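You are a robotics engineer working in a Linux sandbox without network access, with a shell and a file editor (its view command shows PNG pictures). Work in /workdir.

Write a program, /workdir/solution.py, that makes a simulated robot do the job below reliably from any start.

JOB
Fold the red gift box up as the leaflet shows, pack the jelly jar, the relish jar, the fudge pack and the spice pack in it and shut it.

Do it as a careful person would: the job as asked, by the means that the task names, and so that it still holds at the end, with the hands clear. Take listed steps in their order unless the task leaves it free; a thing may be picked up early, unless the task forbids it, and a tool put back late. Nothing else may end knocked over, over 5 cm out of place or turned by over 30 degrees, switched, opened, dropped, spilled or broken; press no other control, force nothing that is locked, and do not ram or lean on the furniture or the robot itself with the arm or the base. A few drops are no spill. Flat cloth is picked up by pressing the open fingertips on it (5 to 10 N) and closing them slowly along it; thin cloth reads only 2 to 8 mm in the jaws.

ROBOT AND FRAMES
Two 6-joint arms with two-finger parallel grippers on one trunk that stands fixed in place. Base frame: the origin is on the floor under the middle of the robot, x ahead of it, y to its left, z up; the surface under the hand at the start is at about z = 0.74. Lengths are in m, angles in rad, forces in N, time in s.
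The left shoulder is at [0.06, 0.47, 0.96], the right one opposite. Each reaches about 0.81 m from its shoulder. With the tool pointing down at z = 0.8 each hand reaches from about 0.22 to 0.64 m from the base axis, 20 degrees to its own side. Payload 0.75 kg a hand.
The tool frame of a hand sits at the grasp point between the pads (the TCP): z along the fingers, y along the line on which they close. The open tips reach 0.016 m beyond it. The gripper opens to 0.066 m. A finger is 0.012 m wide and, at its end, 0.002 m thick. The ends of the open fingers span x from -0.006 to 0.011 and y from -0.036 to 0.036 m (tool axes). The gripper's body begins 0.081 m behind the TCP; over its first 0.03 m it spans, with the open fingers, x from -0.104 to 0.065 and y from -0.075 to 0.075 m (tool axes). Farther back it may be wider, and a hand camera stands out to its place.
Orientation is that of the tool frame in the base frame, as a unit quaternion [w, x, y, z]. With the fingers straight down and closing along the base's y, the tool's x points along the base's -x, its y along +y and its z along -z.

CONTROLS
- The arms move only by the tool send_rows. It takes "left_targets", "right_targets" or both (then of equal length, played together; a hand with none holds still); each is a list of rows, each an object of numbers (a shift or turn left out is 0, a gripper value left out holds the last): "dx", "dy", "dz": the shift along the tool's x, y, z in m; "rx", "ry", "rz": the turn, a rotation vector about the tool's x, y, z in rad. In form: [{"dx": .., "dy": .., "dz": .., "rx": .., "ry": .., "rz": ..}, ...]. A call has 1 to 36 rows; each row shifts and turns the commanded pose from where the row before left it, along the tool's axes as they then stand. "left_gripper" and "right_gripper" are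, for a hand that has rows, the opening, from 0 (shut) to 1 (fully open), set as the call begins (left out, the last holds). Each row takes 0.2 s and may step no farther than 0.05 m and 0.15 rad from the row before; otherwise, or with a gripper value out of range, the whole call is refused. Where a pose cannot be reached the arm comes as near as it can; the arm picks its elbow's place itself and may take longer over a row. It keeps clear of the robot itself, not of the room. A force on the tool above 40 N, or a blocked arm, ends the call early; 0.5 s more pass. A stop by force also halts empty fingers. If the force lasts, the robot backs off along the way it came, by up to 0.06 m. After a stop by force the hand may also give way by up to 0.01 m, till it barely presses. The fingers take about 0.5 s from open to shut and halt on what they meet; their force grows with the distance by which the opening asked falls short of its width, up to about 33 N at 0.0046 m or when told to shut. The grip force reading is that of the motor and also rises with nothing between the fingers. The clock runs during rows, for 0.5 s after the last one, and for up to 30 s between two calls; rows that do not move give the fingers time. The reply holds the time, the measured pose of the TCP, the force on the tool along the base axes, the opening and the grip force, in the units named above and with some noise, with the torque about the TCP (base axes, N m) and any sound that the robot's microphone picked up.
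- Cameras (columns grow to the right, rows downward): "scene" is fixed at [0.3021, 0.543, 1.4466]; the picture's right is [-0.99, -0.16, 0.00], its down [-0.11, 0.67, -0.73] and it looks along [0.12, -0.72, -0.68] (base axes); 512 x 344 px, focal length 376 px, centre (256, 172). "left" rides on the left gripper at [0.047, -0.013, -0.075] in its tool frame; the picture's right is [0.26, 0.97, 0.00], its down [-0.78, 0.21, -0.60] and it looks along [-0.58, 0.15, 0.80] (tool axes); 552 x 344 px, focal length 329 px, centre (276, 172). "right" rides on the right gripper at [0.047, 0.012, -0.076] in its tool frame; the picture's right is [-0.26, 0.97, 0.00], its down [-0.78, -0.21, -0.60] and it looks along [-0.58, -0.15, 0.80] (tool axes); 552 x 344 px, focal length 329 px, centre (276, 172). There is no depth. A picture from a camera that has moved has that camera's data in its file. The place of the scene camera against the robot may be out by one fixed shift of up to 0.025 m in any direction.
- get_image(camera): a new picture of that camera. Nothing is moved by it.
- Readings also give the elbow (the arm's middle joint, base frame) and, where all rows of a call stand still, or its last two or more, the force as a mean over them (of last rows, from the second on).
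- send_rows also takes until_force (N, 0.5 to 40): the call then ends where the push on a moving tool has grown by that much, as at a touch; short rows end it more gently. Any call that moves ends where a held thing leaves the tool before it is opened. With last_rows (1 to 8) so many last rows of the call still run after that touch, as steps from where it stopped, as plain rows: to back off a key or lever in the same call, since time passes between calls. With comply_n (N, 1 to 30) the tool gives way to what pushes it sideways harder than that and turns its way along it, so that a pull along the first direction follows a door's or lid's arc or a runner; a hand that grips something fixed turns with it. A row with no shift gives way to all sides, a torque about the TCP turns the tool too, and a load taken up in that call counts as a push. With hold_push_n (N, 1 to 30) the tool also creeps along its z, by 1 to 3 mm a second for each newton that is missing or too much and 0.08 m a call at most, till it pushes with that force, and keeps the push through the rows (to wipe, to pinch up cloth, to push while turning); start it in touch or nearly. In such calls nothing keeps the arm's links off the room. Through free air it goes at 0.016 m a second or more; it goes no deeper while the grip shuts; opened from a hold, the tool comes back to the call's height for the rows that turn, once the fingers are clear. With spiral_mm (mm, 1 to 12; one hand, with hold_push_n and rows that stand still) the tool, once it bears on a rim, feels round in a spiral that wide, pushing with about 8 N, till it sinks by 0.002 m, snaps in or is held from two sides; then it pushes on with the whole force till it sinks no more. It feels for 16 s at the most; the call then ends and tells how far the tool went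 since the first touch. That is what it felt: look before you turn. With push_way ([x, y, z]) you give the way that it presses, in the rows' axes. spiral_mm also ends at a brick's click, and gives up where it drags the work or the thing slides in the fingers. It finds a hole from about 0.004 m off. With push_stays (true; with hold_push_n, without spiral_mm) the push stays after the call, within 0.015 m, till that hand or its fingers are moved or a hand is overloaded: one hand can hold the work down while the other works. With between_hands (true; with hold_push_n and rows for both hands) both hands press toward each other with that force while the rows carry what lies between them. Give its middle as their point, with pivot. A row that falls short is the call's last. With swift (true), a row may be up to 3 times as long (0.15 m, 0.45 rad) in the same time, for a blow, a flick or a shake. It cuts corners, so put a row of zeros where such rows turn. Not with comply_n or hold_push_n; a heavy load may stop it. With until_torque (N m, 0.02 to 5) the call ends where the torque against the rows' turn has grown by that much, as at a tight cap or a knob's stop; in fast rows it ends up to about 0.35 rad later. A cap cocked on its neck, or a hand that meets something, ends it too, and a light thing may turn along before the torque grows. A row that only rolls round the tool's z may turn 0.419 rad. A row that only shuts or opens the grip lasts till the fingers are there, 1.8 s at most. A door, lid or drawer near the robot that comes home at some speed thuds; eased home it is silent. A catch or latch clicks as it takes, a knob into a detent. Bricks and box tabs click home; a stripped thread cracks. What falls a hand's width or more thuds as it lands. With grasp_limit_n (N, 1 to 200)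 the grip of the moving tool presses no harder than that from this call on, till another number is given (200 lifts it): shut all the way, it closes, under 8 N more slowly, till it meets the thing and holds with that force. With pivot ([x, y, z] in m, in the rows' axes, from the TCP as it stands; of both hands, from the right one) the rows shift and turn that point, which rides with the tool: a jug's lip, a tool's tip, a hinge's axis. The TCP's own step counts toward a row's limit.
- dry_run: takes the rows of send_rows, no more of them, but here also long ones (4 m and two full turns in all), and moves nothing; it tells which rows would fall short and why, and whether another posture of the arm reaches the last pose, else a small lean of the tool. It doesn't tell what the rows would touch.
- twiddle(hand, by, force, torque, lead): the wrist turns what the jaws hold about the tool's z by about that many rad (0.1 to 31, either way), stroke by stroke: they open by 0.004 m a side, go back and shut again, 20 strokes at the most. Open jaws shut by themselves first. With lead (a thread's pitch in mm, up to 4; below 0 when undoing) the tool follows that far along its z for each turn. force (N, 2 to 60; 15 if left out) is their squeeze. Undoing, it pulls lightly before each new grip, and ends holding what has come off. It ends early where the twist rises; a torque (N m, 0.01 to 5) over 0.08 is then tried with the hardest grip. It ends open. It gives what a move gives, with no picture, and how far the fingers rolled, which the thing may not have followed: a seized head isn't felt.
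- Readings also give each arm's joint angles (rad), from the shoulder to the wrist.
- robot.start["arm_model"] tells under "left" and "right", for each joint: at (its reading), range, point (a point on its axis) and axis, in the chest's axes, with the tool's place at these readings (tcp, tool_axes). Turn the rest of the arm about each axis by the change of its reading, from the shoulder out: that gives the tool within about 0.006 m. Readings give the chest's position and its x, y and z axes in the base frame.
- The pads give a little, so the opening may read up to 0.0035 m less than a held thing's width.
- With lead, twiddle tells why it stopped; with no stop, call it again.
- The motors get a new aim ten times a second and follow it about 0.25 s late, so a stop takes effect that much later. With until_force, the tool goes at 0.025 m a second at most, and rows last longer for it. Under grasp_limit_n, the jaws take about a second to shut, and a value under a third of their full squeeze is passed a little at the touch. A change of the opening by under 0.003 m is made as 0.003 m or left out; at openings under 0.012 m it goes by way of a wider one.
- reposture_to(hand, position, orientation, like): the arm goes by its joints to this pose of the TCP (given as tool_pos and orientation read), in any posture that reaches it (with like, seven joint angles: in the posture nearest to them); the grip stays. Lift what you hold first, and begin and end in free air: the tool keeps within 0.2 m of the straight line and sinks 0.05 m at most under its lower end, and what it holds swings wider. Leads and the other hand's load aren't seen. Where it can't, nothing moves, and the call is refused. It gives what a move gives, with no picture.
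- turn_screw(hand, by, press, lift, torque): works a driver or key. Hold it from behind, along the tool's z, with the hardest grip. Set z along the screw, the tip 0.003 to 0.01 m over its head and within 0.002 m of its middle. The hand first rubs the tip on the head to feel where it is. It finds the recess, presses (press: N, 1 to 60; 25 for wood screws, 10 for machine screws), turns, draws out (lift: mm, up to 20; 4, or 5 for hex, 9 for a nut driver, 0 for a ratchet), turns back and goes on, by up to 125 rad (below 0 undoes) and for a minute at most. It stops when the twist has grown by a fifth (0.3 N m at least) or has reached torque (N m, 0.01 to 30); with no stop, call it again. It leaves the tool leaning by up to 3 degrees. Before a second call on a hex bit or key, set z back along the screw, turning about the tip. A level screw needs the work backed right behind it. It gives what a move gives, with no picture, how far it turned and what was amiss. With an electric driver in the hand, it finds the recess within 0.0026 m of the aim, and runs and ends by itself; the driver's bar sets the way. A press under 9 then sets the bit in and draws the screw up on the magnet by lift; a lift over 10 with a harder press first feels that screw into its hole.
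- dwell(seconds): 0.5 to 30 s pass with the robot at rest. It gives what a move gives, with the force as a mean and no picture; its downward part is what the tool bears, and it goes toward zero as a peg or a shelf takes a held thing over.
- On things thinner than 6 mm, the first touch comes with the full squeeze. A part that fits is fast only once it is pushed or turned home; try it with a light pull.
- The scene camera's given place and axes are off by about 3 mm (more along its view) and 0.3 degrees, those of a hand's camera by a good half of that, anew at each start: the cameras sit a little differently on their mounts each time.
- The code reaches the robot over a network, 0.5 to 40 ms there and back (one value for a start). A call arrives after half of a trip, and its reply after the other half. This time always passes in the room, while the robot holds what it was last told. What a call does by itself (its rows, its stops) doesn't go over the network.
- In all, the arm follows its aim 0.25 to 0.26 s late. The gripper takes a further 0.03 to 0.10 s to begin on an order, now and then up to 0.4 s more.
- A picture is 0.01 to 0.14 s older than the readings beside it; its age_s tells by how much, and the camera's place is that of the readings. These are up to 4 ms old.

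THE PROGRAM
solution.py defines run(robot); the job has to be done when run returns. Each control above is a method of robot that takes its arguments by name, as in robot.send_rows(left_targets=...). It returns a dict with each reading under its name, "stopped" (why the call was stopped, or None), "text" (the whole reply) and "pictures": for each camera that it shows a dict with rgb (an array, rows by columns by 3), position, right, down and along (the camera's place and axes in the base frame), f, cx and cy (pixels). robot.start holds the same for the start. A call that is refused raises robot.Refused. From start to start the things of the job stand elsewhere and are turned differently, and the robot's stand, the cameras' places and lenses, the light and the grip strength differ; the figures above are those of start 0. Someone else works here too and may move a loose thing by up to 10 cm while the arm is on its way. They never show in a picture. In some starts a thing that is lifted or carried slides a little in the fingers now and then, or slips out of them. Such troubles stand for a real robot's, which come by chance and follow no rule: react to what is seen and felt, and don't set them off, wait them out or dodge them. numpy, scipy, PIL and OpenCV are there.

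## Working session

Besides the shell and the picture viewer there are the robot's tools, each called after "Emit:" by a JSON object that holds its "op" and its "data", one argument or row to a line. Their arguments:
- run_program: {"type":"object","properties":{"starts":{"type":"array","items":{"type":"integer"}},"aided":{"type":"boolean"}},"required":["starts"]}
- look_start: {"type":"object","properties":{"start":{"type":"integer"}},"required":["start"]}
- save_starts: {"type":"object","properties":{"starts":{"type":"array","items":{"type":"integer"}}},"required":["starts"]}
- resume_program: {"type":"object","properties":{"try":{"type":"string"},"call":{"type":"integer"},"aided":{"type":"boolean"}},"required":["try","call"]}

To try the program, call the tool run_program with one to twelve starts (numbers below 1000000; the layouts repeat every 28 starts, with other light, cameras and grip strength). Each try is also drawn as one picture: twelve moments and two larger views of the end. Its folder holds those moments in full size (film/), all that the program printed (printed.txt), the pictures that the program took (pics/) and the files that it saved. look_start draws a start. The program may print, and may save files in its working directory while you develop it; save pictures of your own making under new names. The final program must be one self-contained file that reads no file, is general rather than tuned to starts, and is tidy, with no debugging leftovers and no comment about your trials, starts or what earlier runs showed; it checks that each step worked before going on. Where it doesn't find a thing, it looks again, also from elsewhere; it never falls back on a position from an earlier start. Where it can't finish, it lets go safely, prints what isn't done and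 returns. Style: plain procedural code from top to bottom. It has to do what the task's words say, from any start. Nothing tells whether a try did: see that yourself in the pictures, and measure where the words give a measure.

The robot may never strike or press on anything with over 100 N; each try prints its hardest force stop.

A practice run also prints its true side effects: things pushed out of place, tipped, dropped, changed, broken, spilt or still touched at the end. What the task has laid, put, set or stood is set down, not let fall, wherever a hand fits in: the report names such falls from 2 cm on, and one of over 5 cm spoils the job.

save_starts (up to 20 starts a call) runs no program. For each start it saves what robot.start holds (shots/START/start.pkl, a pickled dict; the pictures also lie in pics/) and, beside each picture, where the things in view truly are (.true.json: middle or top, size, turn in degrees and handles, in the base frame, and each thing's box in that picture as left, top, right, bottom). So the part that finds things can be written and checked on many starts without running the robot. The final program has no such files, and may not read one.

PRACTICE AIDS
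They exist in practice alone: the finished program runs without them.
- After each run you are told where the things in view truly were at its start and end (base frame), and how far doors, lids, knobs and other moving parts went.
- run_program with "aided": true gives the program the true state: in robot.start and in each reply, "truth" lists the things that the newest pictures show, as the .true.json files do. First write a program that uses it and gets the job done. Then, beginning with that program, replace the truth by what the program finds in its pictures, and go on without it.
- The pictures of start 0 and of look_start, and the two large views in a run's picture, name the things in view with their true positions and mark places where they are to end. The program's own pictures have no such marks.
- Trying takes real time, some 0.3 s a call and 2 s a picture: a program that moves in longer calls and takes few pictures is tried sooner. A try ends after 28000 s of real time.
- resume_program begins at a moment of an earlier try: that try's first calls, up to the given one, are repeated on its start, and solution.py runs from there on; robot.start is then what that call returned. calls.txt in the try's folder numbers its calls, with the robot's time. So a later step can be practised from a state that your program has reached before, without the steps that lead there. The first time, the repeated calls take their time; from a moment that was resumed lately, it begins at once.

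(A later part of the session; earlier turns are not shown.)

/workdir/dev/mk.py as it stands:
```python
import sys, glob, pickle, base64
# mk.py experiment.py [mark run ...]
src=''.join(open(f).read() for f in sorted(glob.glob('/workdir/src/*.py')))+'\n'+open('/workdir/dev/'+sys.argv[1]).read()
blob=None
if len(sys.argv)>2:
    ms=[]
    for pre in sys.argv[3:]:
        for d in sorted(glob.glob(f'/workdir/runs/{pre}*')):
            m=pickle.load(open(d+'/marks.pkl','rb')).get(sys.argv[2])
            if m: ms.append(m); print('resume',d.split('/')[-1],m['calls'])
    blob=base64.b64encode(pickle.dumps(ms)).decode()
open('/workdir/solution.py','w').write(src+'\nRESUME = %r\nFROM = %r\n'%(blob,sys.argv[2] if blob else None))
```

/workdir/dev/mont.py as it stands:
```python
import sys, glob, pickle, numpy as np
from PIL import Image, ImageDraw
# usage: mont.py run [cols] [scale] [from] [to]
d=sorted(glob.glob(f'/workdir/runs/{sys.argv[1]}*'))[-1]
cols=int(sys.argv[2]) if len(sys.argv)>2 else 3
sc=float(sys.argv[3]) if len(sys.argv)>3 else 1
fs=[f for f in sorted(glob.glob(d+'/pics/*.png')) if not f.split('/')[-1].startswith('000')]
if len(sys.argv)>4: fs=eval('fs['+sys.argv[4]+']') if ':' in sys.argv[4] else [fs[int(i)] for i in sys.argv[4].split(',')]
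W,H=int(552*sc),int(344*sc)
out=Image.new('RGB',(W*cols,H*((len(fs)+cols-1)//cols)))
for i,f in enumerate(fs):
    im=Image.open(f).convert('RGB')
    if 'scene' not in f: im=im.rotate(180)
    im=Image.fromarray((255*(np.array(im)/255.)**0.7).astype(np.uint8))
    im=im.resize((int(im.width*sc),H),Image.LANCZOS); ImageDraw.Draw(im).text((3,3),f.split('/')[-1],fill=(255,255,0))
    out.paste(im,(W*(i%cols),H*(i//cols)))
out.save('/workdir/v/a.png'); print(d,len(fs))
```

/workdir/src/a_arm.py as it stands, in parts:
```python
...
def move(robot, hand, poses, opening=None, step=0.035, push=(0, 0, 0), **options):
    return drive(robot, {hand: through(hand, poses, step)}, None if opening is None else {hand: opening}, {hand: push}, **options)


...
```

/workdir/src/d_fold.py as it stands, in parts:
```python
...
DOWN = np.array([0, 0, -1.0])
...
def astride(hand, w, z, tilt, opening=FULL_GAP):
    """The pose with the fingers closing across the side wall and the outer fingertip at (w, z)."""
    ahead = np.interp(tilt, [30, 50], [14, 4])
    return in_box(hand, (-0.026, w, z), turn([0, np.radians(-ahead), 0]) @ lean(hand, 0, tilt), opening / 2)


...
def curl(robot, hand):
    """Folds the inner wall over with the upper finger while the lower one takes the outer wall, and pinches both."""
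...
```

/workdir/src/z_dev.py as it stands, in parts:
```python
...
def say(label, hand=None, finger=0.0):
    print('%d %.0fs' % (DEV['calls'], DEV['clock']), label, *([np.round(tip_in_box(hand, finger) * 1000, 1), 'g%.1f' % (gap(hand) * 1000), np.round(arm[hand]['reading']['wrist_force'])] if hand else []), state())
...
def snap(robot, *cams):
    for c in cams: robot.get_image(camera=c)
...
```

Emit:
{"op": "run_program", "data": {
  "starts": [3,16],
  "aided": true
}}

```text
start 3: the program ran to its end; ended at 413 s after 213 calls; force stops 0; side effects: gift box lid is still touched; gift box right side is still touched; gift box right inner is still touched; picture: runs/031_start3/film.png
truly, at the start (base frame, m): red gift box middle [0.305, -0.045, 0.741], turned -96.0 degrees; jelly jar middle [0.422, 0.243, 0.76], turned 3.0 degrees; red gift box inside top [0.309, -0.046, 0.743], turned -96.0 degrees; relish jar middle [0.455, -0.271, 0.76], turned 12.0 degrees; fudge pack middle [0.574, 0.194, 0.75], turned 5.0 degrees; spice pack middle [0.546, -0.253, 0.75], turned -39.0 degrees; red gift box right outer wall middle [0.291, -0.176, 0.741], turned to 0.0 degrees (shut 90.0, open 0.0); red gift box right back ear middle [0.386, -0.179, 0.741], turned to 0.0 degrees (shut 90.0, open 0.0); red gift box right wall top middle [0.287, -0.211, 0.741], turned to 0.0 degrees (shut 90.0, open 0.0); red gift box back wall middle [0.401, -0.056, 0.741], turned to -0.0 degrees (shut 90.0, open 0.0); red gift box right inner wall middle [0.283, -0.246, 0.741], turned to 0.0 degrees (shut 90.0, open 0.0); red gift box left wall top middle [0.323, 0.121, 0.741], turned to 0.0 degrees (shut 90.0, open 0.0); red gift box left inner wall middle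 [0.327, 0.156, 0.741], turned to 0.0 degrees (shut 90.0, open 0.0); red gift box left outer wall middle [0.319, 0.085, 0.741], turned to 0.0 degrees (shut 90.0, open 0.0); red gift box right front ear middle [0.197, -0.158, 0.741], turned to -0.0 degrees (shut 90.0, open 0.0); red gift box front wall middle [0.209, -0.035, 0.741], turned to 0.0 degrees (shut 90.0, open 0.0)
truly, at the end (base frame, m): red gift box middle [0.429, 0.005, 0.741], turned -88.0 degrees; jelly jar middle [0.603, 0.301, 0.76], turned 18.0 degrees; red gift box inside top [0.433, 0.005, 0.743], turned -88.0 degrees; relish jar middle [0.601, -0.303, 0.76], turned 3.0 degrees; fudge pack middle [0.598, 0.198, 0.75], turned -28.0 degrees; spice pack middle [0.591, -0.202, 0.75], turned 27.0 degrees; red gift box right front ear middle [0.393, -0.091, 0.776], turned to 89.4 degrees (shut 90.0, open 0.0); red gift box right inner wall middle [0.432, -0.08, 0.776], turned to 84.2 degrees (shut 90.0, open 0.0); red gift box right outer wall middle [0.432, -0.094, 0.774], turned to 89.0 degrees (shut 90.0, open 0.0); red gift box right wall top middle [0.432, -0.091, 0.807], turned to 83.1 degrees (shut 90.0, open 0.0); red gift box left lid wing middle [0.489, 0.118, 0.87], turned to 0.1 degrees (shut 90.0, open 0.0); red gift box left back ear middle [0.462, 0.101, 0.773], turned to 89.7 degrees (shut 90.0, open 0.0); red gift box right back ear middle [0.467, -0.089, 0.773], turned to 89.5 degrees (shut 90.0, open 0.0); red gift box lid middle [0.493, 0.007, 0.869], turned to 1.1 degrees (shut 90.0, open 0.0); red gift box back wall middle [0.493, 0.007, 0.774], turned to 89.6 degrees (shut 90.0, open 0.0); red gift box front wall middle [0.362, 0.003, 0.774], turned to 84.0 degrees (shut 90.0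, open 0.0)
truly, parts that move: red gift box right outer wall turns from 90 (shut) to 0 (open) degrees: 0 at the start, 0 to 90.4 on the way, 89 at the end; red gift box right back ear turns from 90 (shut) to 0 (open) degrees: 0 at the start, -2.9 to 150.8 on the way, 89.5 at the end; red gift box right wall top turns from 90 (shut) to 0 (open) degrees: 0 at the start, -0.3 to 97.5 on the way, 83.1 at the end; red gift box back wall turns from 90 (shut) to 0 (open) degrees: -0 at the start, -0 to 140 on the way, 89.6 at the end; red gift box right inner wall turns from 90 (shut) to 0 (open) degrees: 0 at the start, -0.1 to 84.2 on the way, 84.2 at the end; red gift box left wall top turns from 90 (shut) to 0 (open) degrees: 0 at the start, -0.7 to 1.7 on the way, -0.4 at the end; red gift box left inner wall turns from 90 (shut) to 0 (open) degrees: 0 at the start, 0 to 1.1 on the way, 0.3 at the end; red gift box left outer wall turns from 90 (shut) to 0 (open) degrees: 0 at the start, 0 to 2.4 on the way, 0.3 at the end
 [ 5.  4. -2.] front=84 back=70 lfe=91 lbe=90 rfe=153 rbe=90 | 427 5 742 y2 t0
170 354s   let go [-20.  126.   82.8] g0.0 [10.  7. -6.] front=84 back=70 lfe=91 lbe=90 rfe=92 rbe=90 | 427 5 742 y2 t0
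170 354s == rears front=84 back=70 lfe=91 lbe=90 rfe=92 rbe=90 | 427 5 742 y2 t0
173 360s   butt [-40.  237.6   0.4] g66.1 [ -7. -20.  17.] front=85 back=70 lfe=91 lbe=90 rfe=91 rbe=90 | 421 1 741 y1 t0
175 363s   up [-36.3 208.5  55.3] g66.1 [-10. -13.   7.] front=85 back=70 lfe=91 lbe=90 rfe=91 rbe=90 rt=18 ri=36 | 423 4 741 y2 t0
178 364s   lifted [-41.6 212.5  48.9] g66.1 [11.  6. -5.] front=85 back=70 lfe=90 lbe=90 rfe=91 rbe=90 rt=3 ri=13 | 423 4 742 y2 t0
183 379s   up [-26.6 103.7  46.1] g66.1 [-3. -6.  3.] front=85 back=70 lfe=90 lbe=90 rfe=91 rbe=90 ro=83 rt=5 ri=14 | 423 4 742 y2 t0
186 382s   away [-25.8 243.9  23. ] g66.1 [ 7.  3. -9.] front=85 back=70 lfe=90 lbe=90 rfe=91 rbe=90 ro=28 rt=2 ri=10 | 423 4 742 y2 t0
186 382s == router front=85 back=70 lfe=90 lbe=90 rfe=91 rbe=90 ro=28 rt=2 ri=10 | 423 4 742 y2 t0
194 398s   pinched [90.1 67.5 75.4] g1.8 [-3.  2.  3.] front=83? back=71 lfe=90 lbe=90 rfe=91 rbe=90? ro=29 rt=2 ri=10 | 428 2 742 y2 t0
196 399s   holds [64.9 68.  79.8] g1.8 [11. -5.  1.] front=83? back=89 lid=2 lfe=90 lbe=90 rfe=91? rbe=90? ro=29 rt=2 ri=10 | 428 2 741 y2 t0
196 399s == held front=83? back=89 lid=2 lfe=90 lbe=90 rfe=91? rbe=90? ro=29 rt=2 ri=10 | 428 2 741 y2 t0
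199 405s   over [-35.5 114.6 124.6] g65.9 [ 2. -0. -7.] front=83? back=90 lfe=90 lbe=90 rfe=91 rbe=90 ro=72? rt=7 ri=17 | 428 2 742 y2 t0
201 407s   over [-35.2  61.2 104.6] g65.9 [-6. -8.  5.] front=83? back=90 lfe=90 lbe=90 rfe=91 rbe=90 ro=90 rt=16 ri=31 | 428 2 741 y2 t0
203 409s   over [-35.1  47.5  73.2] g66.1 [-5. -5.  5.] front=83 back=90 lfe=90? lbe=90 rfe=91 rbe=90 ro=89 rt=51 ri=39 | 428 3 741 y2 t0
205 410s   down 202 [-33.6  50.2  55.1] g53.1 [-7. -8.  4.] front=83 back=90 lfe=90 lbe=90 rfe=91 rbe=90 ro=90 rt=71 ri=40 | 428 3 741 y2 t0
207 410s   down 225 [-29.5  58.9  39.8] g37.1 [-6. -8.  5.] front=84 back=90 lfe=90? lbe=90 rfe=92 rbe=90 ro=90 rt=85 ri=51 | 428 4 741 y2 t0
209 411s   down 248 [-27.4  72.7  29. ] g22.3 [-7. -7.  5.] front=86 back=90 lfe=90? lbe=90 rfe=90 rbe=90 ro=89 rt=98 ri=64 | 429 5 741 y2 t0
213 413s   pinched [-27.3  86.7  29.3] g16.9 [ 7. 14.  4.] front=84 back=90 lfe=90? lbe=90 rfe=89 rbe=90 ro=89 rt=83 ri=84 | 429 5 741 y2 t0
213 413s == right front=84 back=90 lfe=90? lbe=90 rfe=89 rbe=90 ro=89 rt=83 ri=84 | 429 5 741 y2 t0

start 16: the program ran to its end; ended at 184 s after 103 calls; force stops 1, the hardest at 40 N; side effects: gift box is still touched; picture: runs/031_start16/film.png
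truly, at the start (base frame, m): red gift box middle [0.316, -0.018, 0.741], turned -81.0 degrees; jelly jar middle [0.481, 0.254, 0.76], turned -15.0 degrees; red gift box inside top [0.319, -0.018, 0.743], turned -81.0 degrees; relish jar middle [0.468, -0.225, 0.76], turned 135.0 degrees; fudge pack middle [0.57, 0.22, 0.75], turned 140.0 degrees; spice pack middle [0.565, -0.192, 0.75], turned 5.0 degrees; red gift box right outer wall middle [0.336, -0.148, 0.741], turned to 0.0 degrees (shut 90.0, open 0.0); red gift box right wall top middle [0.342, -0.183, 0.741], turned to 0.0 degrees (shut 90.0, open 0.0); red gift box right back ear middle [0.429, -0.125, 0.741], turned to 0.0 degrees (shut 90.0, open 0.0); red gift box right front ear middle [0.241, -0.156, 0.741], turned to -0.0 degrees (shut 90.0, open 0.0); red gift box right inner wall middle [0.348, -0.218, 0.741], turned to 0.0 degrees (shut 90.0, open 0.0); red gift box left wall top middle [0.289, 0.146, 0.741], turned to 0.0 degrees (shut 90.0, open 0.0); red gift box left outer wall middle [0.295, 0.111, 0.741], turned to 0.0 degrees (shut 90.0, open 0.0); red gift box left inner wall middle [0.283, 0.181, 0.741], turned to 0.0 degrees (shut 90.0, open 0.0); red gift box left back ear middle [0.39, 0.119, 0.741], turned to 0.0 degrees (shut 90.0, open 0.0); red gift box back wall middle [0.411, -0.003, 0.741], turned to -0.0 degrees (shut 90.0, open 0.0)
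truly, at the end (base frame, m): red gift box middle [0.416, -0.001, 0.741], turned -88.0 degrees; jelly jar middle [0.597, 0.304, 0.76], turned -6.0 degrees; red gift box inside top [0.42, -0.001, 0.743], turned -88.0 degrees; relish jar middle [0.595, -0.3, 0.76], turned 122.0 degrees; fudge pack middle [0.59, 0.199, 0.75], turned 153.0 degrees; red gift box front wall middle [0.32, -0.004, 0.742], turned to 0.2 degrees (shut 90.0, open 0.0); red gift box back wall middle [0.488, 0.0, 0.773], turned to 75.9 degrees (shut 90.0, open 0.0); red gift box left outer wall middle [0.413, 0.129, 0.742], turned to 0.5 degrees (shut 90.0, open 0.0); red gift box right front ear middle [0.324, -0.128, 0.742], turned to 0.4 degrees (shut 90.0, open 0.0); red gift box left back ear middle [0.482, 0.124, 0.772], turned to 5.6 degrees (shut 90.0, open 0.0); red gift box left front ear middle [0.318, 0.12, 0.742], turned to 1.1 degrees (shut 90.0, open 0.0); red gift box left wall top middle [0.412, 0.165, 0.742], turned to -0.2 degrees (shut 90.0, open 0.0); red gift box lid middle [0.511, 0.001, 0.865], turned to -0.0 degrees (shut 90.0, open 0.0); red gift box left inner wall middle [0.411, 0.201, 0.742], turned to 0.1 degrees (shut 90.0, open 0.0); red gift box right outer wall middle [0.42, -0.132, 0.742], turned to 0.1 degrees (shut 90.0, open 0.0); red gift box left lid wing middle [0.509, 0.112, 0.866], turned to 0.2 degrees (shut 90.0, open 0.0)
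truly, parts that move: red gift box right outer wall turns from 90 (shut) to 0 (open) degrees: 0 at the start, 0 to 0.4 on the way, 0.1 at the end; red gift box right wall top turns from 90 (shut) to 0 (open) degrees: 0 at the start, -0.3 to 0 on the way, -0.2 at the end; red gift box right back ear turns from 90 (shut) to 0 (open) degrees: 0 at the start, -1.2 to 0.1 on the way, -1.2 at the end; red gift box right front ear turns from 90 (shut) to 0 (open) degrees: -0 at the start, -0 to 0.4 on the way, 0.4 at the end; red gift box right inner wall turns from 90 (shut) to 0 (open) degrees: 0 at the start, -0.2 to 0.3 on the way, 0.1 at the end; red gift box left wall top turns from 90 (shut) to 0 (open) degrees: 0 at the start, -0.3 to 3.7 on the way, -0.2 at the end; red gift box left outer wall turns from 90 (shut) to 0 (open) degrees: 0 at the start, 0 to 2.3 on the way, 0.5 at the end; red gift box left inner wall turns from 90 (shut) to 0 (open) degrees: 0 at the start, 0 to 2.9 on the way, 0.1 at the end
cal [0.82 0.97 0.95 0.98 0.64 0.76 0.85 0.89 0.74 0.77 0.89 0.9 ] bias [ 1.9 -0.9  0. ] -0.46 cpu 0.8
    [ 38.   4.  -1. -80. -39.  47.] [ 0.1  0.3  0.  -1.1  0.  -0.4]
    [  2.   5.  -7. -15.  10. -23.] [ 0.8 -0.1  1.7 -0.6  1.5 -0. ]
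19 14s == survey  | 316 -18 741 y9 t0
22 23s   took fudge pack [286.  192.5   5.5] g35.3 [-6.  3.  2.]  | 316 -18 741 y9 t0
29 35s   took jelly jar [202.1 244.5   9. ] g41.8 [-7.  2.  2.]  | 316 -18 741 y9 t0
37 53s   took spice pack [217.3 207.    1.5] g35.0 [3. 2. 3.]  | 316 -18 741 y9 t0
44 65s   took relish jar [119.8 227.9  12.4] g41.8 [-4. -2.  3.]  | 316 -18 741 y9 t0
49 74s == parked  | 316 -18 741 y9 t0
53 80s     dragged [ 90.7 100.4   4.9] g0.0 [10. -6. 11.]  | 283 -6 742 y3 t0
53 80s     dragged [57.9 89.2  1.8] g0.0 [12.  5.  6.]  | 283 -6 742 y3 t0
61 92s   butt [ 88.4 154.    0.9] g66.0 [-10.  23.  16.]  | 282 -6 742 y3 t0
63 96s   up [90.2 78.6 60.7] g65.1 [-6.  6. 10.] lbe=104 | 283 -6 742 y2 t0
66 105s   before [100.5 147.1  59.3] g33.8 [-10.   4.   4.] lbe=50 | 283 -6 742 y2 t0
69 109s   pinched [104.  107.2  16.9] g1.9 [-8.  4.  6.] lbe=48 | 283 -6 742 y2 t0
74 132s   held [ 36.2 112.8  38. ] g1.9 [ 4. -3. -5.] front=3 back=138 lbe=-25 | 340 -1 745 y-7 t3
77 138s   let go [ 58.5 166.5  78.5] g40.0 [ 8. -4. -8.] front=3? back=79 lbe=6 | 363 -8 741 y2 t0
77 138s == back front=3? back=79 lbe=6 | 363 -8 741 y2 t0
81 149s     dragged [ 58.  191.    4.7] g65.7 [-14.   3.  18.] front=3? back=79? lbe=6 | 414 -2 742 y1 t0
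81 149s     dragged [ 49.8 179.4   3.3] g65.7 [-13.  -5.  18.] front=3? back=79? lbe=6 | 414 -2 742 y1 t0
83 151s == work front=3? back=79? lbe=6 | 415 -1 741 y1 t0
92 174s   butt [-129.7   21.    -2.1] g66.0 [-20. -11.  12.] back=76 lbe=6? | 416 -2 741 y1 t0
   ! call 93 ['stopped in row 3 (left hand): the force on the tool passed its limit at 40 N (the readings are from after the stop); the commanded pose is now the measured one']
94 175s   up [-129.5   19.3    4.6] g66.0 [-1. -1.  4.] back=76 lbe=6? | 416 -2 741 y1 t0
96 176s   lifted back=76 lbe=6? | 416 -2 741 y1 t0
99 180s   butt [-128.4   36.    -2.2] g66.0 [-18. -16.  12.] back=76 lbe=6? | 416 -2 741 y1 t0
101 183s   up [-100.    35.2   45.7] g66.0 [-2. -5. -4.] back=76 lbe=6? | 416 -2 741 y2 t0
103 184s   lifted back=76 lbe=6? | 416 -1 741 y2 t0
STUCK front at 0
```

```bash
cd /workdir; python3 dev/mont.py 031_start3 3 1 "-6:"; grep -n "call" runs/031_start3/printed.txt | head; sed -n 1,45p runs/031_start3/printed.txt | cut -c1-150
```

```text
/workdir/runs/031_start3 6
cal [0.98 0.96 0.96 0.96 0.96 0.89 0.9  0.81 0.87 0.78 0.9  0.94] bias [-1.2 -1.8  0. ] -0.15 cpu 0.8
    [-8.  0. -1. 28. 10. 73.] [ 0.2  0.8 -0.3 -1.  -0.9 -0.7]
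    [-2. -2.  1.  9.  7. 14.] [ 1.   0.8  0.  -1.   0.2 -0.1]
19 14s == survey  | 305 -45 741 y-6 t0
22 24s   took fudge pack [238.6 266.6   0.3] g35.3 [-11.   7.   2.]  | 305 -45 741 y-6 t0
29 36s   took jelly jar [ 82.4 300.5  11.7] g42.1 [-6.  4.  4.]  | 305 -45 741 y-6 t0
37 57s   took spice pack [261.5 182.1   3.5] g34.7 [-4. -2.  4.]  | 305 -45 741 y-6 t0
44 70s   took relish jar [174.4 208.4  12.2] g41.9 [4. 2. 5.]  | 305 -45 741 y-6 t0
49 80s == parked  | 305 -45 741 y-6 t0
53 86s     dragged [ 70.5 151.    3. ] g0.0 [  7. -10.   6.]  | 288 -6 742 y1 t0
53 86s     dragged [99.9 42.1  2.8] g0.0 [ -3. -11.  17.]  | 288 -6 742 y1 t0
61 99s   butt [ 88.2 155.4  -0.3] g66.1 [-10.  21.  13.]  | 288 -6 742 y1 t0
63 102s   up [90.9 82.3 59.5] g65.5 [-8.  8.  8.] lbe=103 | 289 -5 742 y0 t0
66 111s   before [100.4 146.   60.4] g34.0 [-11.   4.   6.] lbe=50 | 289 -5 742 y0 t0
69 115s   pinched [105.6 109.8  16.5] g1.8 [-14.  10.   8.] lbe=48 | 290 -5 742 y0 t0
74 139s   held [ 37.3 113.2  39. ] g2.0 [ 5. -3. -4.] front=2 back=140 lbe=-27 | 362 -4 744 y-4 t2
77 144s   let go [ 58.3 167.2  77.4] g39.8 [ 8. -4. -9.] front=2? back=81 lbe=6 | 368 -5 741 y-2 t0
77 144s == back front=2? back=81 lbe=6 | 368 -5 741 y-2 t0
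81 156s     dragged [ 45.3 194.2   3.6] g65.9 [-15.   5.  20.] front=2? back=81? lbe=6 | 419 0 742 y1 t0
81 156s     dragged [ 61.5 176.4   4.1] g66.1 [-14.  -6.  18.] front=2? back=81? lbe=6 | 419 0 742 y1 t0
83 157s == work front=2? back=81? lbe=6 | 420 1 741 y1 t0
92 180s   butt [-127.8   22.9   -1.4] g66.1 [-19. -11.  11.] back=78 lbe=6 | 420 1 741 y1 t0
94 182s   up [-122.8   24.5   21.6] g66.1 [ -8.   3. -11.] front=22 back=78 lbe=6 | 421 0 741 y1 t0
96 183s   lifted front=5 back=78 lbe=6 | 421 0 741 y2 t0
99 187s   butt [-126.8   35.5   -1.3] g66.1 [-16. -14.   8.] front=4 back=78 lbe=6 | 422 0 741 y2 t0
101 190s   up [-109.2   34.6   41.3] g66.1 [-7. -8. -5.] front=45 back=78 lbe=6 | 422 0 741 y2 t0
103 191s   lifted front=18 back=78 lbe=6 | 422 0 741 y2 t0
111 222s   over [-23.4  -9.2  33.9] g44.5 [ -8. -10.   6.] front=139 back=78 lfe=-6 lbe=6 rfe=-6 | 425 3 742 y3 t0
113 224s   let go [-64.1  16.   98.1] g43.9 [ 2.  2. -6.] front=82 back=78 lbe=6 | 425 3 742 y3 t0
113 224s == front front=82 back=78 lbe=6 | 425 3 742 y3 t0
118 231s   holds [-67.5  45.9  38.3] g2.0 [ 4.  3. 11.] front=84 back=77 lbe=6 | 425 3 741 y3 t0
127 260s   over [41.7 56.7 25. ] g0.0 [-6.  4.  3.] front=84 back=71 lbe=151 | 425 3 741 y3 t0
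130 262s   let go [ 18.1 146.9  65.1] g0.0 [ 9. -5. -9.] front=84 back=71 lbe=90 | 425 3 742 y3 t0
137 285s   over [-35.   58.6  23.2] g0.0 [-2.  5.  4.] front=84 back=71 lfe=152 lbe=90 | 424 2 742 y3 t0
140 287s   let go [-21.3 125.   79.5] g0.0 [10. -8. -5.] front=84 back=71 lfe=91 lbe=90 | 424 2 742 y3 t0
140 287s == lears front=84 back=71 lfe=91 lbe=90 | 424 2 742 y3 t0
150 301s   holds [-66.4  46.1  39.5] g1.8 [ 6. -6. 11.] front=85 back=71 lfe=91 lbe=90 | 428 4 742 y2 t0
157 327s   over [44.4 57.  25.1] g0.0 [-5. -3.  4.] front=84 back=70 lfe=91 lbe=90 rbe=151 | 427 5 742 y2 t0
160 329s   let go [ 21.2 149.1  64.5] g0.0 [ 9.  4. -8.] front=84 back=70? lfe=91 lbe=90 rbe=90 | 427 5 742 y2 t0
167 352s   over [-36.5  60.   25.6] g0.0 [ 5.  4. -2.] front=84 back=70 lfe=91 lbe=90 rfe=153 rbe=90 | 427 5 742 y2 t0
170 354s   let go [-20.  126.   82.8] g0.0 [10.  7. -6.] front=84 back=70 lfe=91 lbe=90 rfe=92 rbe=90 | 427 5 742 y2 t0
170 354s == rears front=84 back=70 lfe=91 lbe=90 rfe=92 rbe=90 | 427 5 742 y2 t0
173 360s   butt [-40.  237.6   0.4] g66.1 [ -7. -20.  17.] front=85 back=70 lfe=91 lbe=90 rfe=91 rbe=90 | 421 1 741 y1 t0
175 363s   up [-36.3 208.5  55.3] g66.1 [-10. -13.   7.] front=85 back=70 lfe=91 lbe=90 rfe=91 rbe=90 rt=18 ri=36 | 423 4 741 y2 t0
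178 364s   lifted [-41.6 212.5  48.9] g66.1 [11.  6. -5.] front=85 back=70 lfe=90 lbe=90 rfe=91 rbe=90 rt=3 ri=13 | 423 4 742 y2 t0
```

View /workdir/v/a.png

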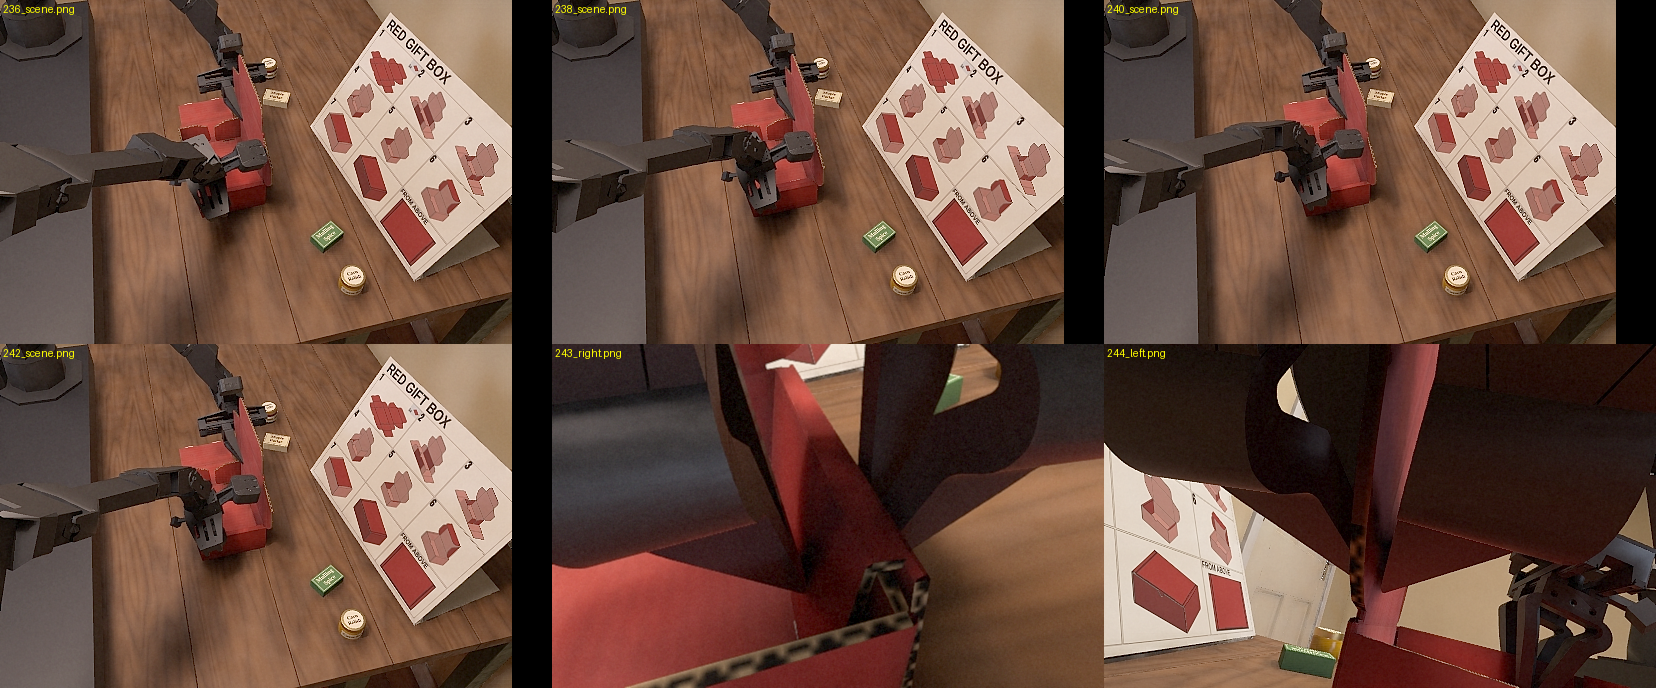

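```bash
cd /workdir; cp dev/e14.py dev/e15.py; cat >> dev/e15.py <<'E'
def s_right(robot):
    h = 'right'; curl(robot, h)
    for z in (0.014, 0.007):
        move(robot, h, [astride(h, 0.1018, z+0.006, 0, 0.026)] * 2, 0.026); say('  open', h)
        move(robot, h, [astride(h, 0.1018, z, 0, 0.026)] * 3); snap(robot, h); say('  low', h)
        move(robot, h, [astride(h, 0.0998, z, 0, 0.009)] * 5, 0); snap(robot, h, 'left'); say('  pinch', h)
    move(robot, h, [astride(h, 0.0998, z, 0, 0.009)] * 5, push=DOWN * 15); snap(robot, h); say('  push', h)
    move(robot, h, [astride(h, 0.0998, z, 0, 0.009)] * 2)
    move(robot, h, [astride(h, 0.1098, z, 0, 0.035)] * 3, 0.035); snap(robot, h, 'scene'); say('  open', h)
E
python3 dev/mk.py e15.py held 031_start3
```

```text
resume 031_start3 196
```

Emit:
{"op": "resume_program", "data": {
  "try": "031_start3",
  "call": 196,
  "aided": true
}}

```text
start 3: the program ran to its end; ended at 424 s after 35 calls; force stops 0; side effects: gift box lid is still touched; gift box right inner is still touched; picture: runs/032_start3/film.png
truly, at the start (base frame, m): red gift box middle [0.305, -0.045, 0.741], turned -96.0 degrees; jelly jar middle [0.422, 0.243, 0.76], turned 3.0 degrees; red gift box inside top [0.309, -0.046, 0.743], turned -96.0 degrees; relish jar middle [0.455, -0.271, 0.76], turned 12.0 degrees; fudge pack middle [0.574, 0.194, 0.75], turned 5.0 degrees; spice pack middle [0.546, -0.253, 0.75], turned -39.0 degrees; red gift box right outer wall middle [0.291, -0.176, 0.741], turned to 0.0 degrees (shut 90.0, open 0.0); red gift box right back ear middle [0.386, -0.179, 0.741], turned to 0.0 degrees (shut 90.0, open 0.0); red gift box right wall top middle [0.287, -0.211, 0.741], turned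 to 0.0 degrees (shut 90.0, open 0.0); red gift box back wall middle [0.401, -0.056, 0.741], turned to -0.0 degrees (shut 90.0, open 0.0); red gift box right inner wall middle [0.283, -0.246, 0.741], turned to 0.0 degrees (shut 90.0, open 0.0); red gift box left wall top middle [0.323, 0.121, 0.741], turned to 0.0 degrees (shut 90.0, open 0.0); red gift box left inner wall middle [0.327, 0.156, 0.741], turned to 0.0 degrees (shut 90.0, open 0.0); red gift box left outer wall middle [0.319, 0.085, 0.741], turned to 0.0 degrees (shut 90.0, open 0.0); red gift box right front ear middle [0.197, -0.158, 0.741], turned to -0.0 degrees (shut 90.0, open 0.0); red gift box front wall middle [0.209, -0.035, 0.741], turned to 0.0 degrees (shut 90.0, open 0.0)
truly, at the end (base frame, m): red gift box middle [0.428, 0.0, 0.741], turned -88.0 degrees; jelly jar middle [0.603, 0.301, 0.76], turned 18.0 degrees; relish jar middle [0.601, -0.303, 0.76], turned 3.0 degrees; fudge pack middle [0.598, 0.198, 0.75], turned -28.0 degrees; spice pack middle [0.591, -0.202, 0.75], turned 27.0 degrees; red gift box right front ear middle [0.393, -0.097, 0.776], turned to 89.4 degrees (shut 90.0, open 0.0); red gift box right outer wall middle [0.432, -0.099, 0.774], turned to 89.0 degrees (shut 90.0, open 0.0); red gift box right inner wall middle [0.431, -0.085, 0.777], turned to 93.8 degrees (shut 90.0, open 0.0); red gift box left lid wing middle [0.485, 0.114, 0.87], turned to 0.1 degrees (shut 90.0, open 0.0); red gift box right wall top middle [0.432, -0.096, 0.808], turned to 73.6 degrees (shut 90.0, open 0.0); red gift box left back ear middle [0.458, 0.097, 0.772], turned to 89.5 degrees (shut 90.0, open 0.0); red gift box lid middle [0.489, 0.003, 0.869], turned to -0.5 degrees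 (shut 90.0, open 0.0); red gift box back wall middle [0.491, 0.003, 0.774], turned to 91.2 degrees (shut 90.0, open 0.0); red gift box front wall middle [0.36, -0.003, 0.774], turned to 83.3 degrees (shut 90.0, open 0.0); red gift box left front ear middle [0.385, 0.093, 0.776], turned to 90.2 degrees (shut 90.0, open 0.0); red gift box left outer wall middle [0.422, 0.131, 0.742], turned to 0.1 degrees (shut 90.0, open 0.0)
truly, parts that move: red gift box right outer wall turns from 90 (shut) to 0 (open) degrees: 0 at the start, 0 to 90.4 on the way, 89 at the end; red gift box right back ear turns from 90 (shut) to 0 (open) degrees: 0 at the start, -2.9 to 150.8 on the way, 89.6 at the end; red gift box right wall top turns from 90 (shut) to 0 (open) degrees: 0 at the start, -0.3 to 95.1 on the way, 73.6 at the end; red gift box back wall turns from 90 (shut) to 0 (open) degrees: -0 at the start, -0 to 140 on the way, 91.2 at the end; red gift box right inner wall turns from 90 (shut) to 0 (open) degrees: 0 at the start, -0.1 to 111.3 on the way, 93.8 at the end; red gift box left wall top turns from 90 (shut) to 0 (open) degrees: 0 at the start, -0.7 to 1.7 on the way, -0.4 at the end; red gift box left inner wall turns from 90 (shut) to 0 (open) degrees: 0 at the start, 0 to 1.1 on the way, 0.3 at the end; red gift box left outer wall turns from 90 (shut) to 0 (open) degrees: 0 at the start, 0 to 2.4 on the way, 0.1 at the end
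199 405s   over [-35.4 114.7 124.4] g65.9 [ 2. -0. -7.] front=83? back=90 lfe=90 lbe=90 rfe=91? rbe=90? ro=72 rt=7 ri=17 | 428 2 742 y2 t0
201 407s   over [-35.4  61.  104.3] g65.9 [-6. -9.  4.] front=83? back=90 lfe=90 lbe=90 rfe=91? rbe=90 ro=90 rt=17 ri=31 | 428 2 741 y2 t0
203 409s   over [-35.4  47.3  73. ] g66.1 [-4. -4.  5.] front=83 back=90 lfe=90? lbe=90 rfe=91? rbe=90 ro=89 rt=51 ri=39 | 428 3 741 y2 t0
205 410s   down 202 [-33.8  50.1  55.4] g53.1 [-8. -8.  5.] front=83 back=90 lfe=90 lbe=90 rfe=91? rbe=90 ro=90 rt=71 ri=40 | 428 3 741 y2 t0
207 411s   down 225 [-29.1  60.2  38.6] g39.2 [-7. -8.  4.] front=84? back=90 lfe=90 lbe=90 rfe=91? rbe=90 ro=88 rt=87 ri=51 | 428 4 741 y2 t0
209 412s   down 248 [-27.8  71.8  28.4] g22.7 [-5. -6.  5.] front=84? back=90 lfe=90 lbe=90 rfe=91? rbe=90 ro=90 rt=95 ri=66 | 429 6 741 y2 t0
213 413s   pinched [-27.3  87.1  29. ] g14.4 [2. 6. 2.] front=84 back=90 lfe=90? lbe=90 rfe=90 rbe=90 ro=89 rt=76 ri=95 | 429 6 741 y2 t0
214 414s   open [-26.1  91.   19.7] g26.5 [-6. -8.  4.] front=83 back=90 lfe=90? lbe=90 rfe=90 rbe=90 ro=89 rt=76 ri=95 | 429 5 741 y2 t0
216 415s   low [-26.8  90.2  14.2] g26.5 [-5. -5.  6.] front=83 back=90 lfe=90? lbe=90 rfe=90 rbe=90 ro=89 rt=76 ri=94 | 429 5 741 y2 t0
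219 417s   pinch [-25.7  93.7  14.1] g8.1 [ 8. 13. -4.] front=83 back=91 lfe=90 lbe=90 rfe=90 rbe=90? ro=90 rt=69 ri=111 | 429 2 741 y2 t0
220 418s   open [-25.6  92.3  11.4] g26.3 [-8. -9.  4.] front=83 back=91 lfe=90 lbe=90 rfe=90 rbe=90? ro=89 rt=71 ri=99 | 429 2 741 y2 t0
222 419s   low [-24.8  90.5   7.1] g26.3 [-2. -3.  5.] front=83 back=91 lfe=90 lbe=90 rfe=90 rbe=90? ro=89 rt=73 ri=96 | 429 2 741 y2 t0
225 421s   pinch [-26.8  96.1   7.1] g8.1 [ 9. 14. -6.] front=83 back=91 lfe=90 lbe=90 rfe=90 rbe=90? ro=90 rt=69 ri=111 | 428 0 742 y2 t0
227 422s   push [-26.6  96.4   6.8] g8.1 [-2. -2. 15.] front=83 back=91 lfe=90 lbe=90 rfe=90 rbe=90? ro=90 rt=69 ri=111 | 428 0 741 y2 t0
231 424s   open [-25.8  95.1   6.4] g35.3 [-5. -7.  4.] front=83 back=91 lfe=90 lbe=90 rfe=89 rbe=90? ro=89 rt=74 ri=94 | 428 0 741 y2 t0
231 424s == right front=83 back=91 lfe=90 lbe=90 rfe=89 rbe=90? ro=89 rt=74 ri=94 | 428 0 741 y2 t0
```

```bash
cd /workdir; python3 - <<'E'
import glob
print([f.split('/')[-1] for f in sorted(glob.glob('runs/032_start3/pics/*.png'))])
E
python3 dev/mont.py 032_start3 3 1 "-9:"; ls runs/031_start3/pics | head -30; cat runs/032_start3/calls.txt | tail -22 | cut -c1-200
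```

```text
['232_scene.png', '235_scene.png', '237_scene.png', '239_scene.png', '241_scene.png', '243_scene.png', '245_scene.png', '247_scene.png', '248_right.png', '249_left.png', '252_right.png', '254_right.png', '255_left.png', '258_right.png', '260_right.png', '261_left.png', '263_right.png', '266_right.png', '267_scene.png']
/workdir/runs/032_start3 9
000_left.json
000_left.png
000_right.json
000_right.png
000_scene.json
000_scene.png
002_left.json
002_left.png
003_right.json
003_right.png
005_left.json
005_left.png
006_right.json
006_right.png
009_left.json
009_left.png
010_right.json
010_right.png
012_left.json
012_left.png
013_right.json
013_right.png
016_left.json
016_left.png
017_right.json
017_right.png
019_left.json
019_left.png
020_right.json
020_right.png
210 413.2 s send_rows
211 413.2 s get_image
212 413.3 s get_image
213 413.3 s get_image
214 414.2 s send_rows
215 415.4 s send_rows
216 415.4 s get_image
217 416.9 s send_rows
218 416.9 s get_image
219 417.0 s get_image
220 417.9 s send_rows
221 419.0 s send_rows
222 419.0 s get_image
223 420.6 s send_rows
224 420.6 s get_image
225 420.6 s get_image
226 422.1 s send_rows
227 422.2 s get_image
228 423.1 s send_rows
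229 424.2 s send_rows
230 424.3 s get_image
231 424.3 s get_image
```

View /workdir/v/a.png

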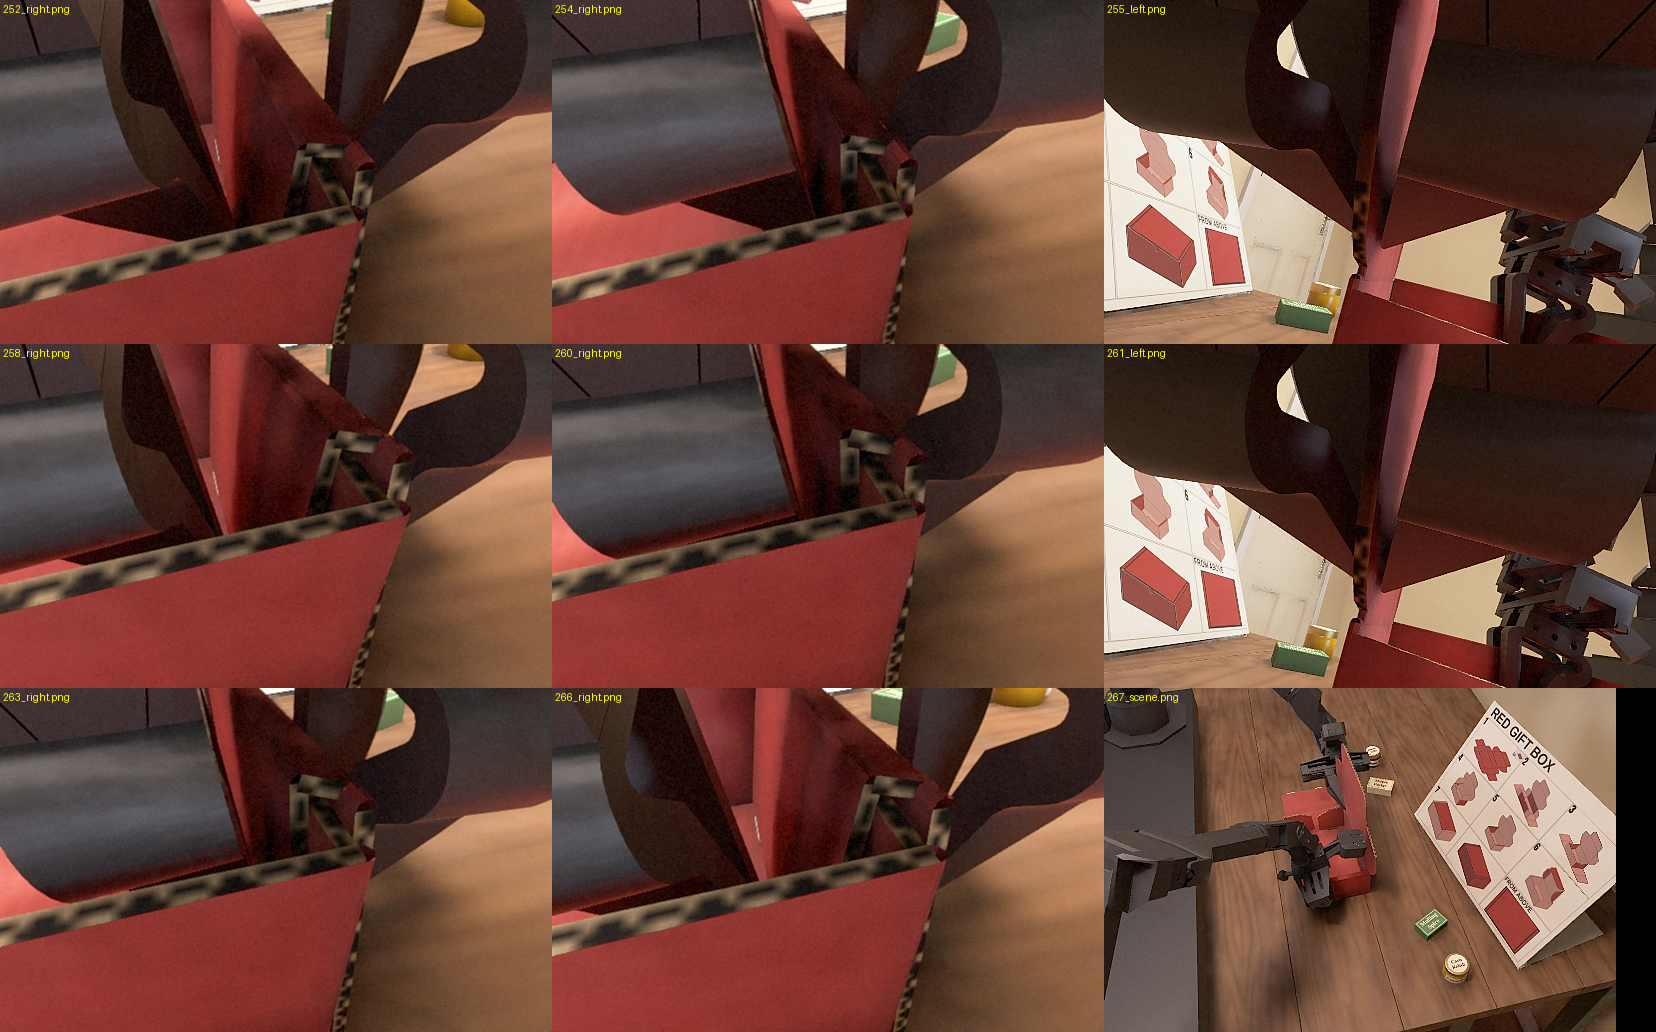

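```bash
cd /workdir; cp dev/e14.py dev/e15.py; cat >> dev/e15.py <<'E'
def s_right(robot):
    h = 'right'; curl(robot, h); z = 0.010
    move(robot, h, [astride(h, 0.1018, z+0.006, 0, 0.026)] * 2, 0.026)
    move(robot, h, [astride(h, 0.1018, z, 0, 0.026)] * 3)
    P = lambda t=0, z=z: astride(h, 0.0998, z, t, 0.009)
    move(robot, h, [P()] * 5, 0); snap(robot, h); say('  pinch', h)
    for f in (12, 8, 5, 3):
        move(robot, h, [P()] * 5, 0, grasp_limit_n=f); snap(robot, h); say('  light %d' % f, h)
    move(robot, h, [P(-4), P(-8), P(-8), P(-4), P(0), P(4), P(0)]); snap(robot, h); say('  wiggle', h)
    move(robot, h, [P(0, 0.006)] * 3, push=DOWN * 4); snap(robot, h); say('  lower', h)
    move(robot, h, [P(0, 0.006)] * 3, 0, grasp_limit_n=200); snap(robot, h); say('  hard', h)
    move(robot, h, [P(-4, 0.006), P(-8, 0.006), P(-12, 0.006), P(-12, 0.006)], push=DOWN * 8); snap(robot, h); say('  shear', h)
    move(robot, h, [P(0, 0.006)] * 3); snap(robot, h); say('  back', h)
    move(robot, h, [P(0, 0.01)] * 3, 0.05); snap(robot, h, 'scene'); say('  open', h)
E
python3 dev/mk.py e15.py held 031_start3
```

```text
resume 031_start3 196
```

Emit:
{"op": "resume_program", "data": {
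  "try": "031_start3",
  "call": 196,
  "aided": true
}}

```text
start 3: the program ran to its end; ended at 432 s after 42 calls; force stops 0; side effects: gift box lid is still touched; picture: runs/033_start3/film.png
truly, at the start (base frame, m): red gift box middle [0.305, -0.045, 0.741], turned -96.0 degrees; jelly jar middle [0.422, 0.243, 0.76], turned 3.0 degrees; red gift box inside top [0.309, -0.046, 0.743], turned -96.0 degrees; relish jar middle [0.455, -0.271, 0.76], turned 12.0 degrees; fudge pack middle [0.574, 0.194, 0.75], turned 5.0 degrees; spice pack middle [0.546, -0.253, 0.75], turned -39.0 degrees; red gift box right outer wall middle [0.291, -0.176, 0.741], turned to 0.0 degrees (shut 90.0, open 0.0); red gift box right back ear middle [0.386, -0.179, 0.741], turned to 0.0 degrees (shut 90.0, open 0.0); red gift box right wall top middle [0.287, -0.211, 0.741], turned to 0.0 degrees (shut 90.0, open 0.0); red gift box back wall middle [0.401, -0.056, 0.741], turned to -0.0 degrees (shut 90.0, open 0.0); red gift box right inner wall middle [0.283, -0.246, 0.741], turned to 0.0 degrees (shut 90.0, open 0.0); red gift box left wall top middle [0.323, 0.121, 0.741], turned to 0.0 degrees (shut 90.0, open 0.0); red gift box left inner wall middle [0.327, 0.156, 0.741], turned to 0.0 degrees (shut 90.0, open 0.0); red gift box left outer wall middle [0.319, 0.085, 0.741], turned to 0.0 degrees (shut 90.0, open 0.0); red gift box right front ear middle [0.197, -0.158, 0.741], turned to -0.0 degrees (shut 90.0, open 0.0); red gift box front wall middle [0.209, -0.035, 0.741], turned to 0.0 degrees (shut 90.0, open 0.0)
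truly, at the end (base frame, m): red gift box middle [0.429, 0.003, 0.742], turned -88.0 degrees; jelly jar middle [0.603, 0.301, 0.76], turned 18.0 degrees; relish jar middle [0.601, -0.303, 0.76], turned 3.0 degrees; fudge pack middle [0.598, 0.198, 0.75], turned -28.0 degrees; spice pack middle [0.591, -0.202, 0.75], turned 27.0 degrees; red gift box right front ear middle [0.393, -0.093, 0.776], turned to 89.6 degrees (shut 90.0, open 0.0); red gift box right outer wall middle [0.432, -0.095, 0.774], turned to 89.8 degrees (shut 90.0, open 0.0); red gift box right inner wall middle [0.432, -0.088, 0.776], turned to 105.1 degrees (shut 90.0, open 0.0); red gift box left lid wing middle [0.488, 0.117, 0.87], turned to 0.1 degrees (shut 90.0, open 0.0); red gift box right wall top middle [0.432, -0.092, 0.807], turned to 74.1 degrees (shut 90.0, open 0.0); red gift box right back ear middle [0.467, -0.09, 0.773], turned to 89.6 degrees (shut 90.0, open 0.0); red gift box left back ear middle [0.46, 0.1, 0.773], turned to 89.5 degrees (shut 90.0, open 0.0); red gift box lid middle [0.492, 0.006, 0.869], turned to 0.1 degrees (shut 90.0, open 0.0); red gift box back wall middle [0.492, 0.006, 0.774], turned to 90.0 degrees (shut 90.0, open 0.0); red gift box front wall middle [0.361, 0.001, 0.774], turned to 83.7 degrees (shut 90.0, open 0.0); red gift box left front ear middle [0.386, 0.097, 0.776], turned to 90.3 degrees (shut 90.0, open 0.0)
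truly, parts that move: red gift box right outer wall turns from 90 (shut) to 0 (open) degrees: 0 at the start, 0 to 90.4 on the way, 89.8 at the end; red gift box right back ear turns from 90 (shut) to 0 (open) degrees: 0 at the start, 0 to 90 on the way, 89.6 at the end; red gift box right wall top turns from 90 (shut) to 0 (open) degrees: 0 at the start, 0 to 90.8 on the way, 74.1 at the end; red gift box back wall turns from 90 (shut) to 0 (open) degrees: -0 at the start, -0 to 90.8 on the way, 90 at the end; red gift box right inner wall turns from 90 (shut) to 0 (open) degrees: 0 at the start, 0 to 111.3 on the way, 105.1 at the end; red gift box left wall top turns from 90 (shut) to 0 (open) degrees: 0 at the start, -0.4 to 0 on the way, -0.4 at the end; red gift box left inner wall turns from 90 (shut) to 0 (open) degrees: 0 at the start, 0 to 0 on the way, 0 at the end; red gift box left outer wall turns from 90 (shut) to 0 (open) degrees: 0 at the start, 0 to 0.3 on the way, 0.3 at the end
=90 rt=16 ri=32 | 428 2 741 y2 t0
203 409s   over [-35.4  47.6  72.2] g66.1 [-4. -4.  5.] front=83 back=90 lfe=90? lbe=90 rfe=91 rbe=90 ro=88 rt=51 ri=41 | 428 3 741 y2 t0
205 410s   down 202 [-34.3  50.3  55.4] g53.1 [-8. -8.  5.] front=83 back=90 lfe=90 lbe=90 rfe=91 rbe=90 ro=90 rt=69 ri=41 | 428 3 741 y2 t0
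207 410s   down 225 [-29.5  59.1  40.2] g37.1 [-7. -9.  6.] front=84 back=90 lfe=90? lbe=90 rfe=92 rbe=90 ro=90 rt=85 ri=50 | 428 4 741 y2 t0
209 412s   down 248 [-27.5  72.5  28.2] g22.1 [-5. -8.  4.] front=84 back=90 lfe=90? lbe=90 rfe=90 rbe=90 ro=89 rt=91 ri=72 | 430 6 741 y2 t0
213 413s   pinched [-26.5  90.4  28.4] g8.3 [ 7. 12.  4.] front=84 back=90 lfe=90? lbe=90 rfe=90 rbe=90 ro=90 rt=69 ri=111 | 430 6 741 y2 t0
217 416s   pinch [-25.3  93.7  10.2] g8.1 [ 9. 14.  1.] front=83 back=91 lfe=90? lbe=90 rfe=90 rbe=90 ro=90 rt=69 ri=111 | 430 3 742 y3 t0
219 418s   light 12 [-25.4  93.9  10.2] g8.5 [ 5. 10.  0.] front=83 back=91 lfe=90? lbe=90 rfe=90 rbe=90 ro=90 rt=69 ri=111 | 430 3 742 y3 t0
221 419s   light 8 [-25.6  94.1  10.2] g8.6 [ 7. 11.  0.] front=83 back=91 lfe=90? lbe=90 rfe=90 rbe=90 ro=90 rt=69 ri=111 | 430 2 742 y3 t0
223 421s   light 5 [-26.   94.5  10.3] g8.8 [ 7. 11.  0.] front=83 back=91 lfe=90? lbe=90 rfe=90 rbe=90 ro=90 rt=69 ri=111 | 430 2 742 y3 t0
225 422s   light 3 [-26.2  94.7  10.2] g9.2 [ 4.  7. -0.] front=83 back=91 lfe=90? lbe=90 rfe=90 rbe=90 ro=90 rt=69 ri=111 | 429 2 742 y3 t0
   ! call 226 ['stopped in row 7 (right hand): the held thing left the tool; the commanded pose is now the measured one']
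227 425s   wiggle [-27.4  96.3   8.5] g8.5 [-4. -4. -1.] front=84 back=90 lfe=90? lbe=90 rfe=90 rbe=90 ro=90 rt=72 ri=108 | 427 0 742 y3 t0
229 426s   lower [-27.7  95.5   7.9] g8.5 [-2. -2. 13.] front=84 back=90 lfe=90? lbe=90 rfe=90 rbe=90 ro=90 rt=72 ri=108 | 428 1 742 y3 t0
231 427s   hard [-27.5  94.9   8.4] g8.5 [-6. -6. -2.] front=84 back=90 lfe=90? lbe=90 rfe=90 rbe=90 ro=90 rt=72 ri=108 | 428 1 742 y3 t0
233 429s   shear [-27.6  88.9   7. ] g12.8 [ -8. -12.  12.] front=84 back=90 lfe=90? lbe=90 rfe=90 rbe=90 ro=90 rt=78 ri=103 | 430 9 741 y1 t0
235 431s   back [-27.2  92.1   6.5] g8.3 [ 6. 10. -3.] front=84 back=90 lfe=90? lbe=90 rfe=90 rbe=90 ro=90 rt=75 ri=106 | 429 4 742 y2 t0
238 432s   open [-27.   95.    7.2] g49.9 [ 6.  6. -9.] front=84 back=90 lfe=90 lbe=90 rfe=90 rbe=90 ro=90 rt=74 ri=105 | 429 3 742 y2 t0
238 432s == right front=84 back=90 lfe=90 lbe=90 rfe=90 rbe=90 ro=90 rt=74 ri=105 | 429 3 742 y2 t0
```

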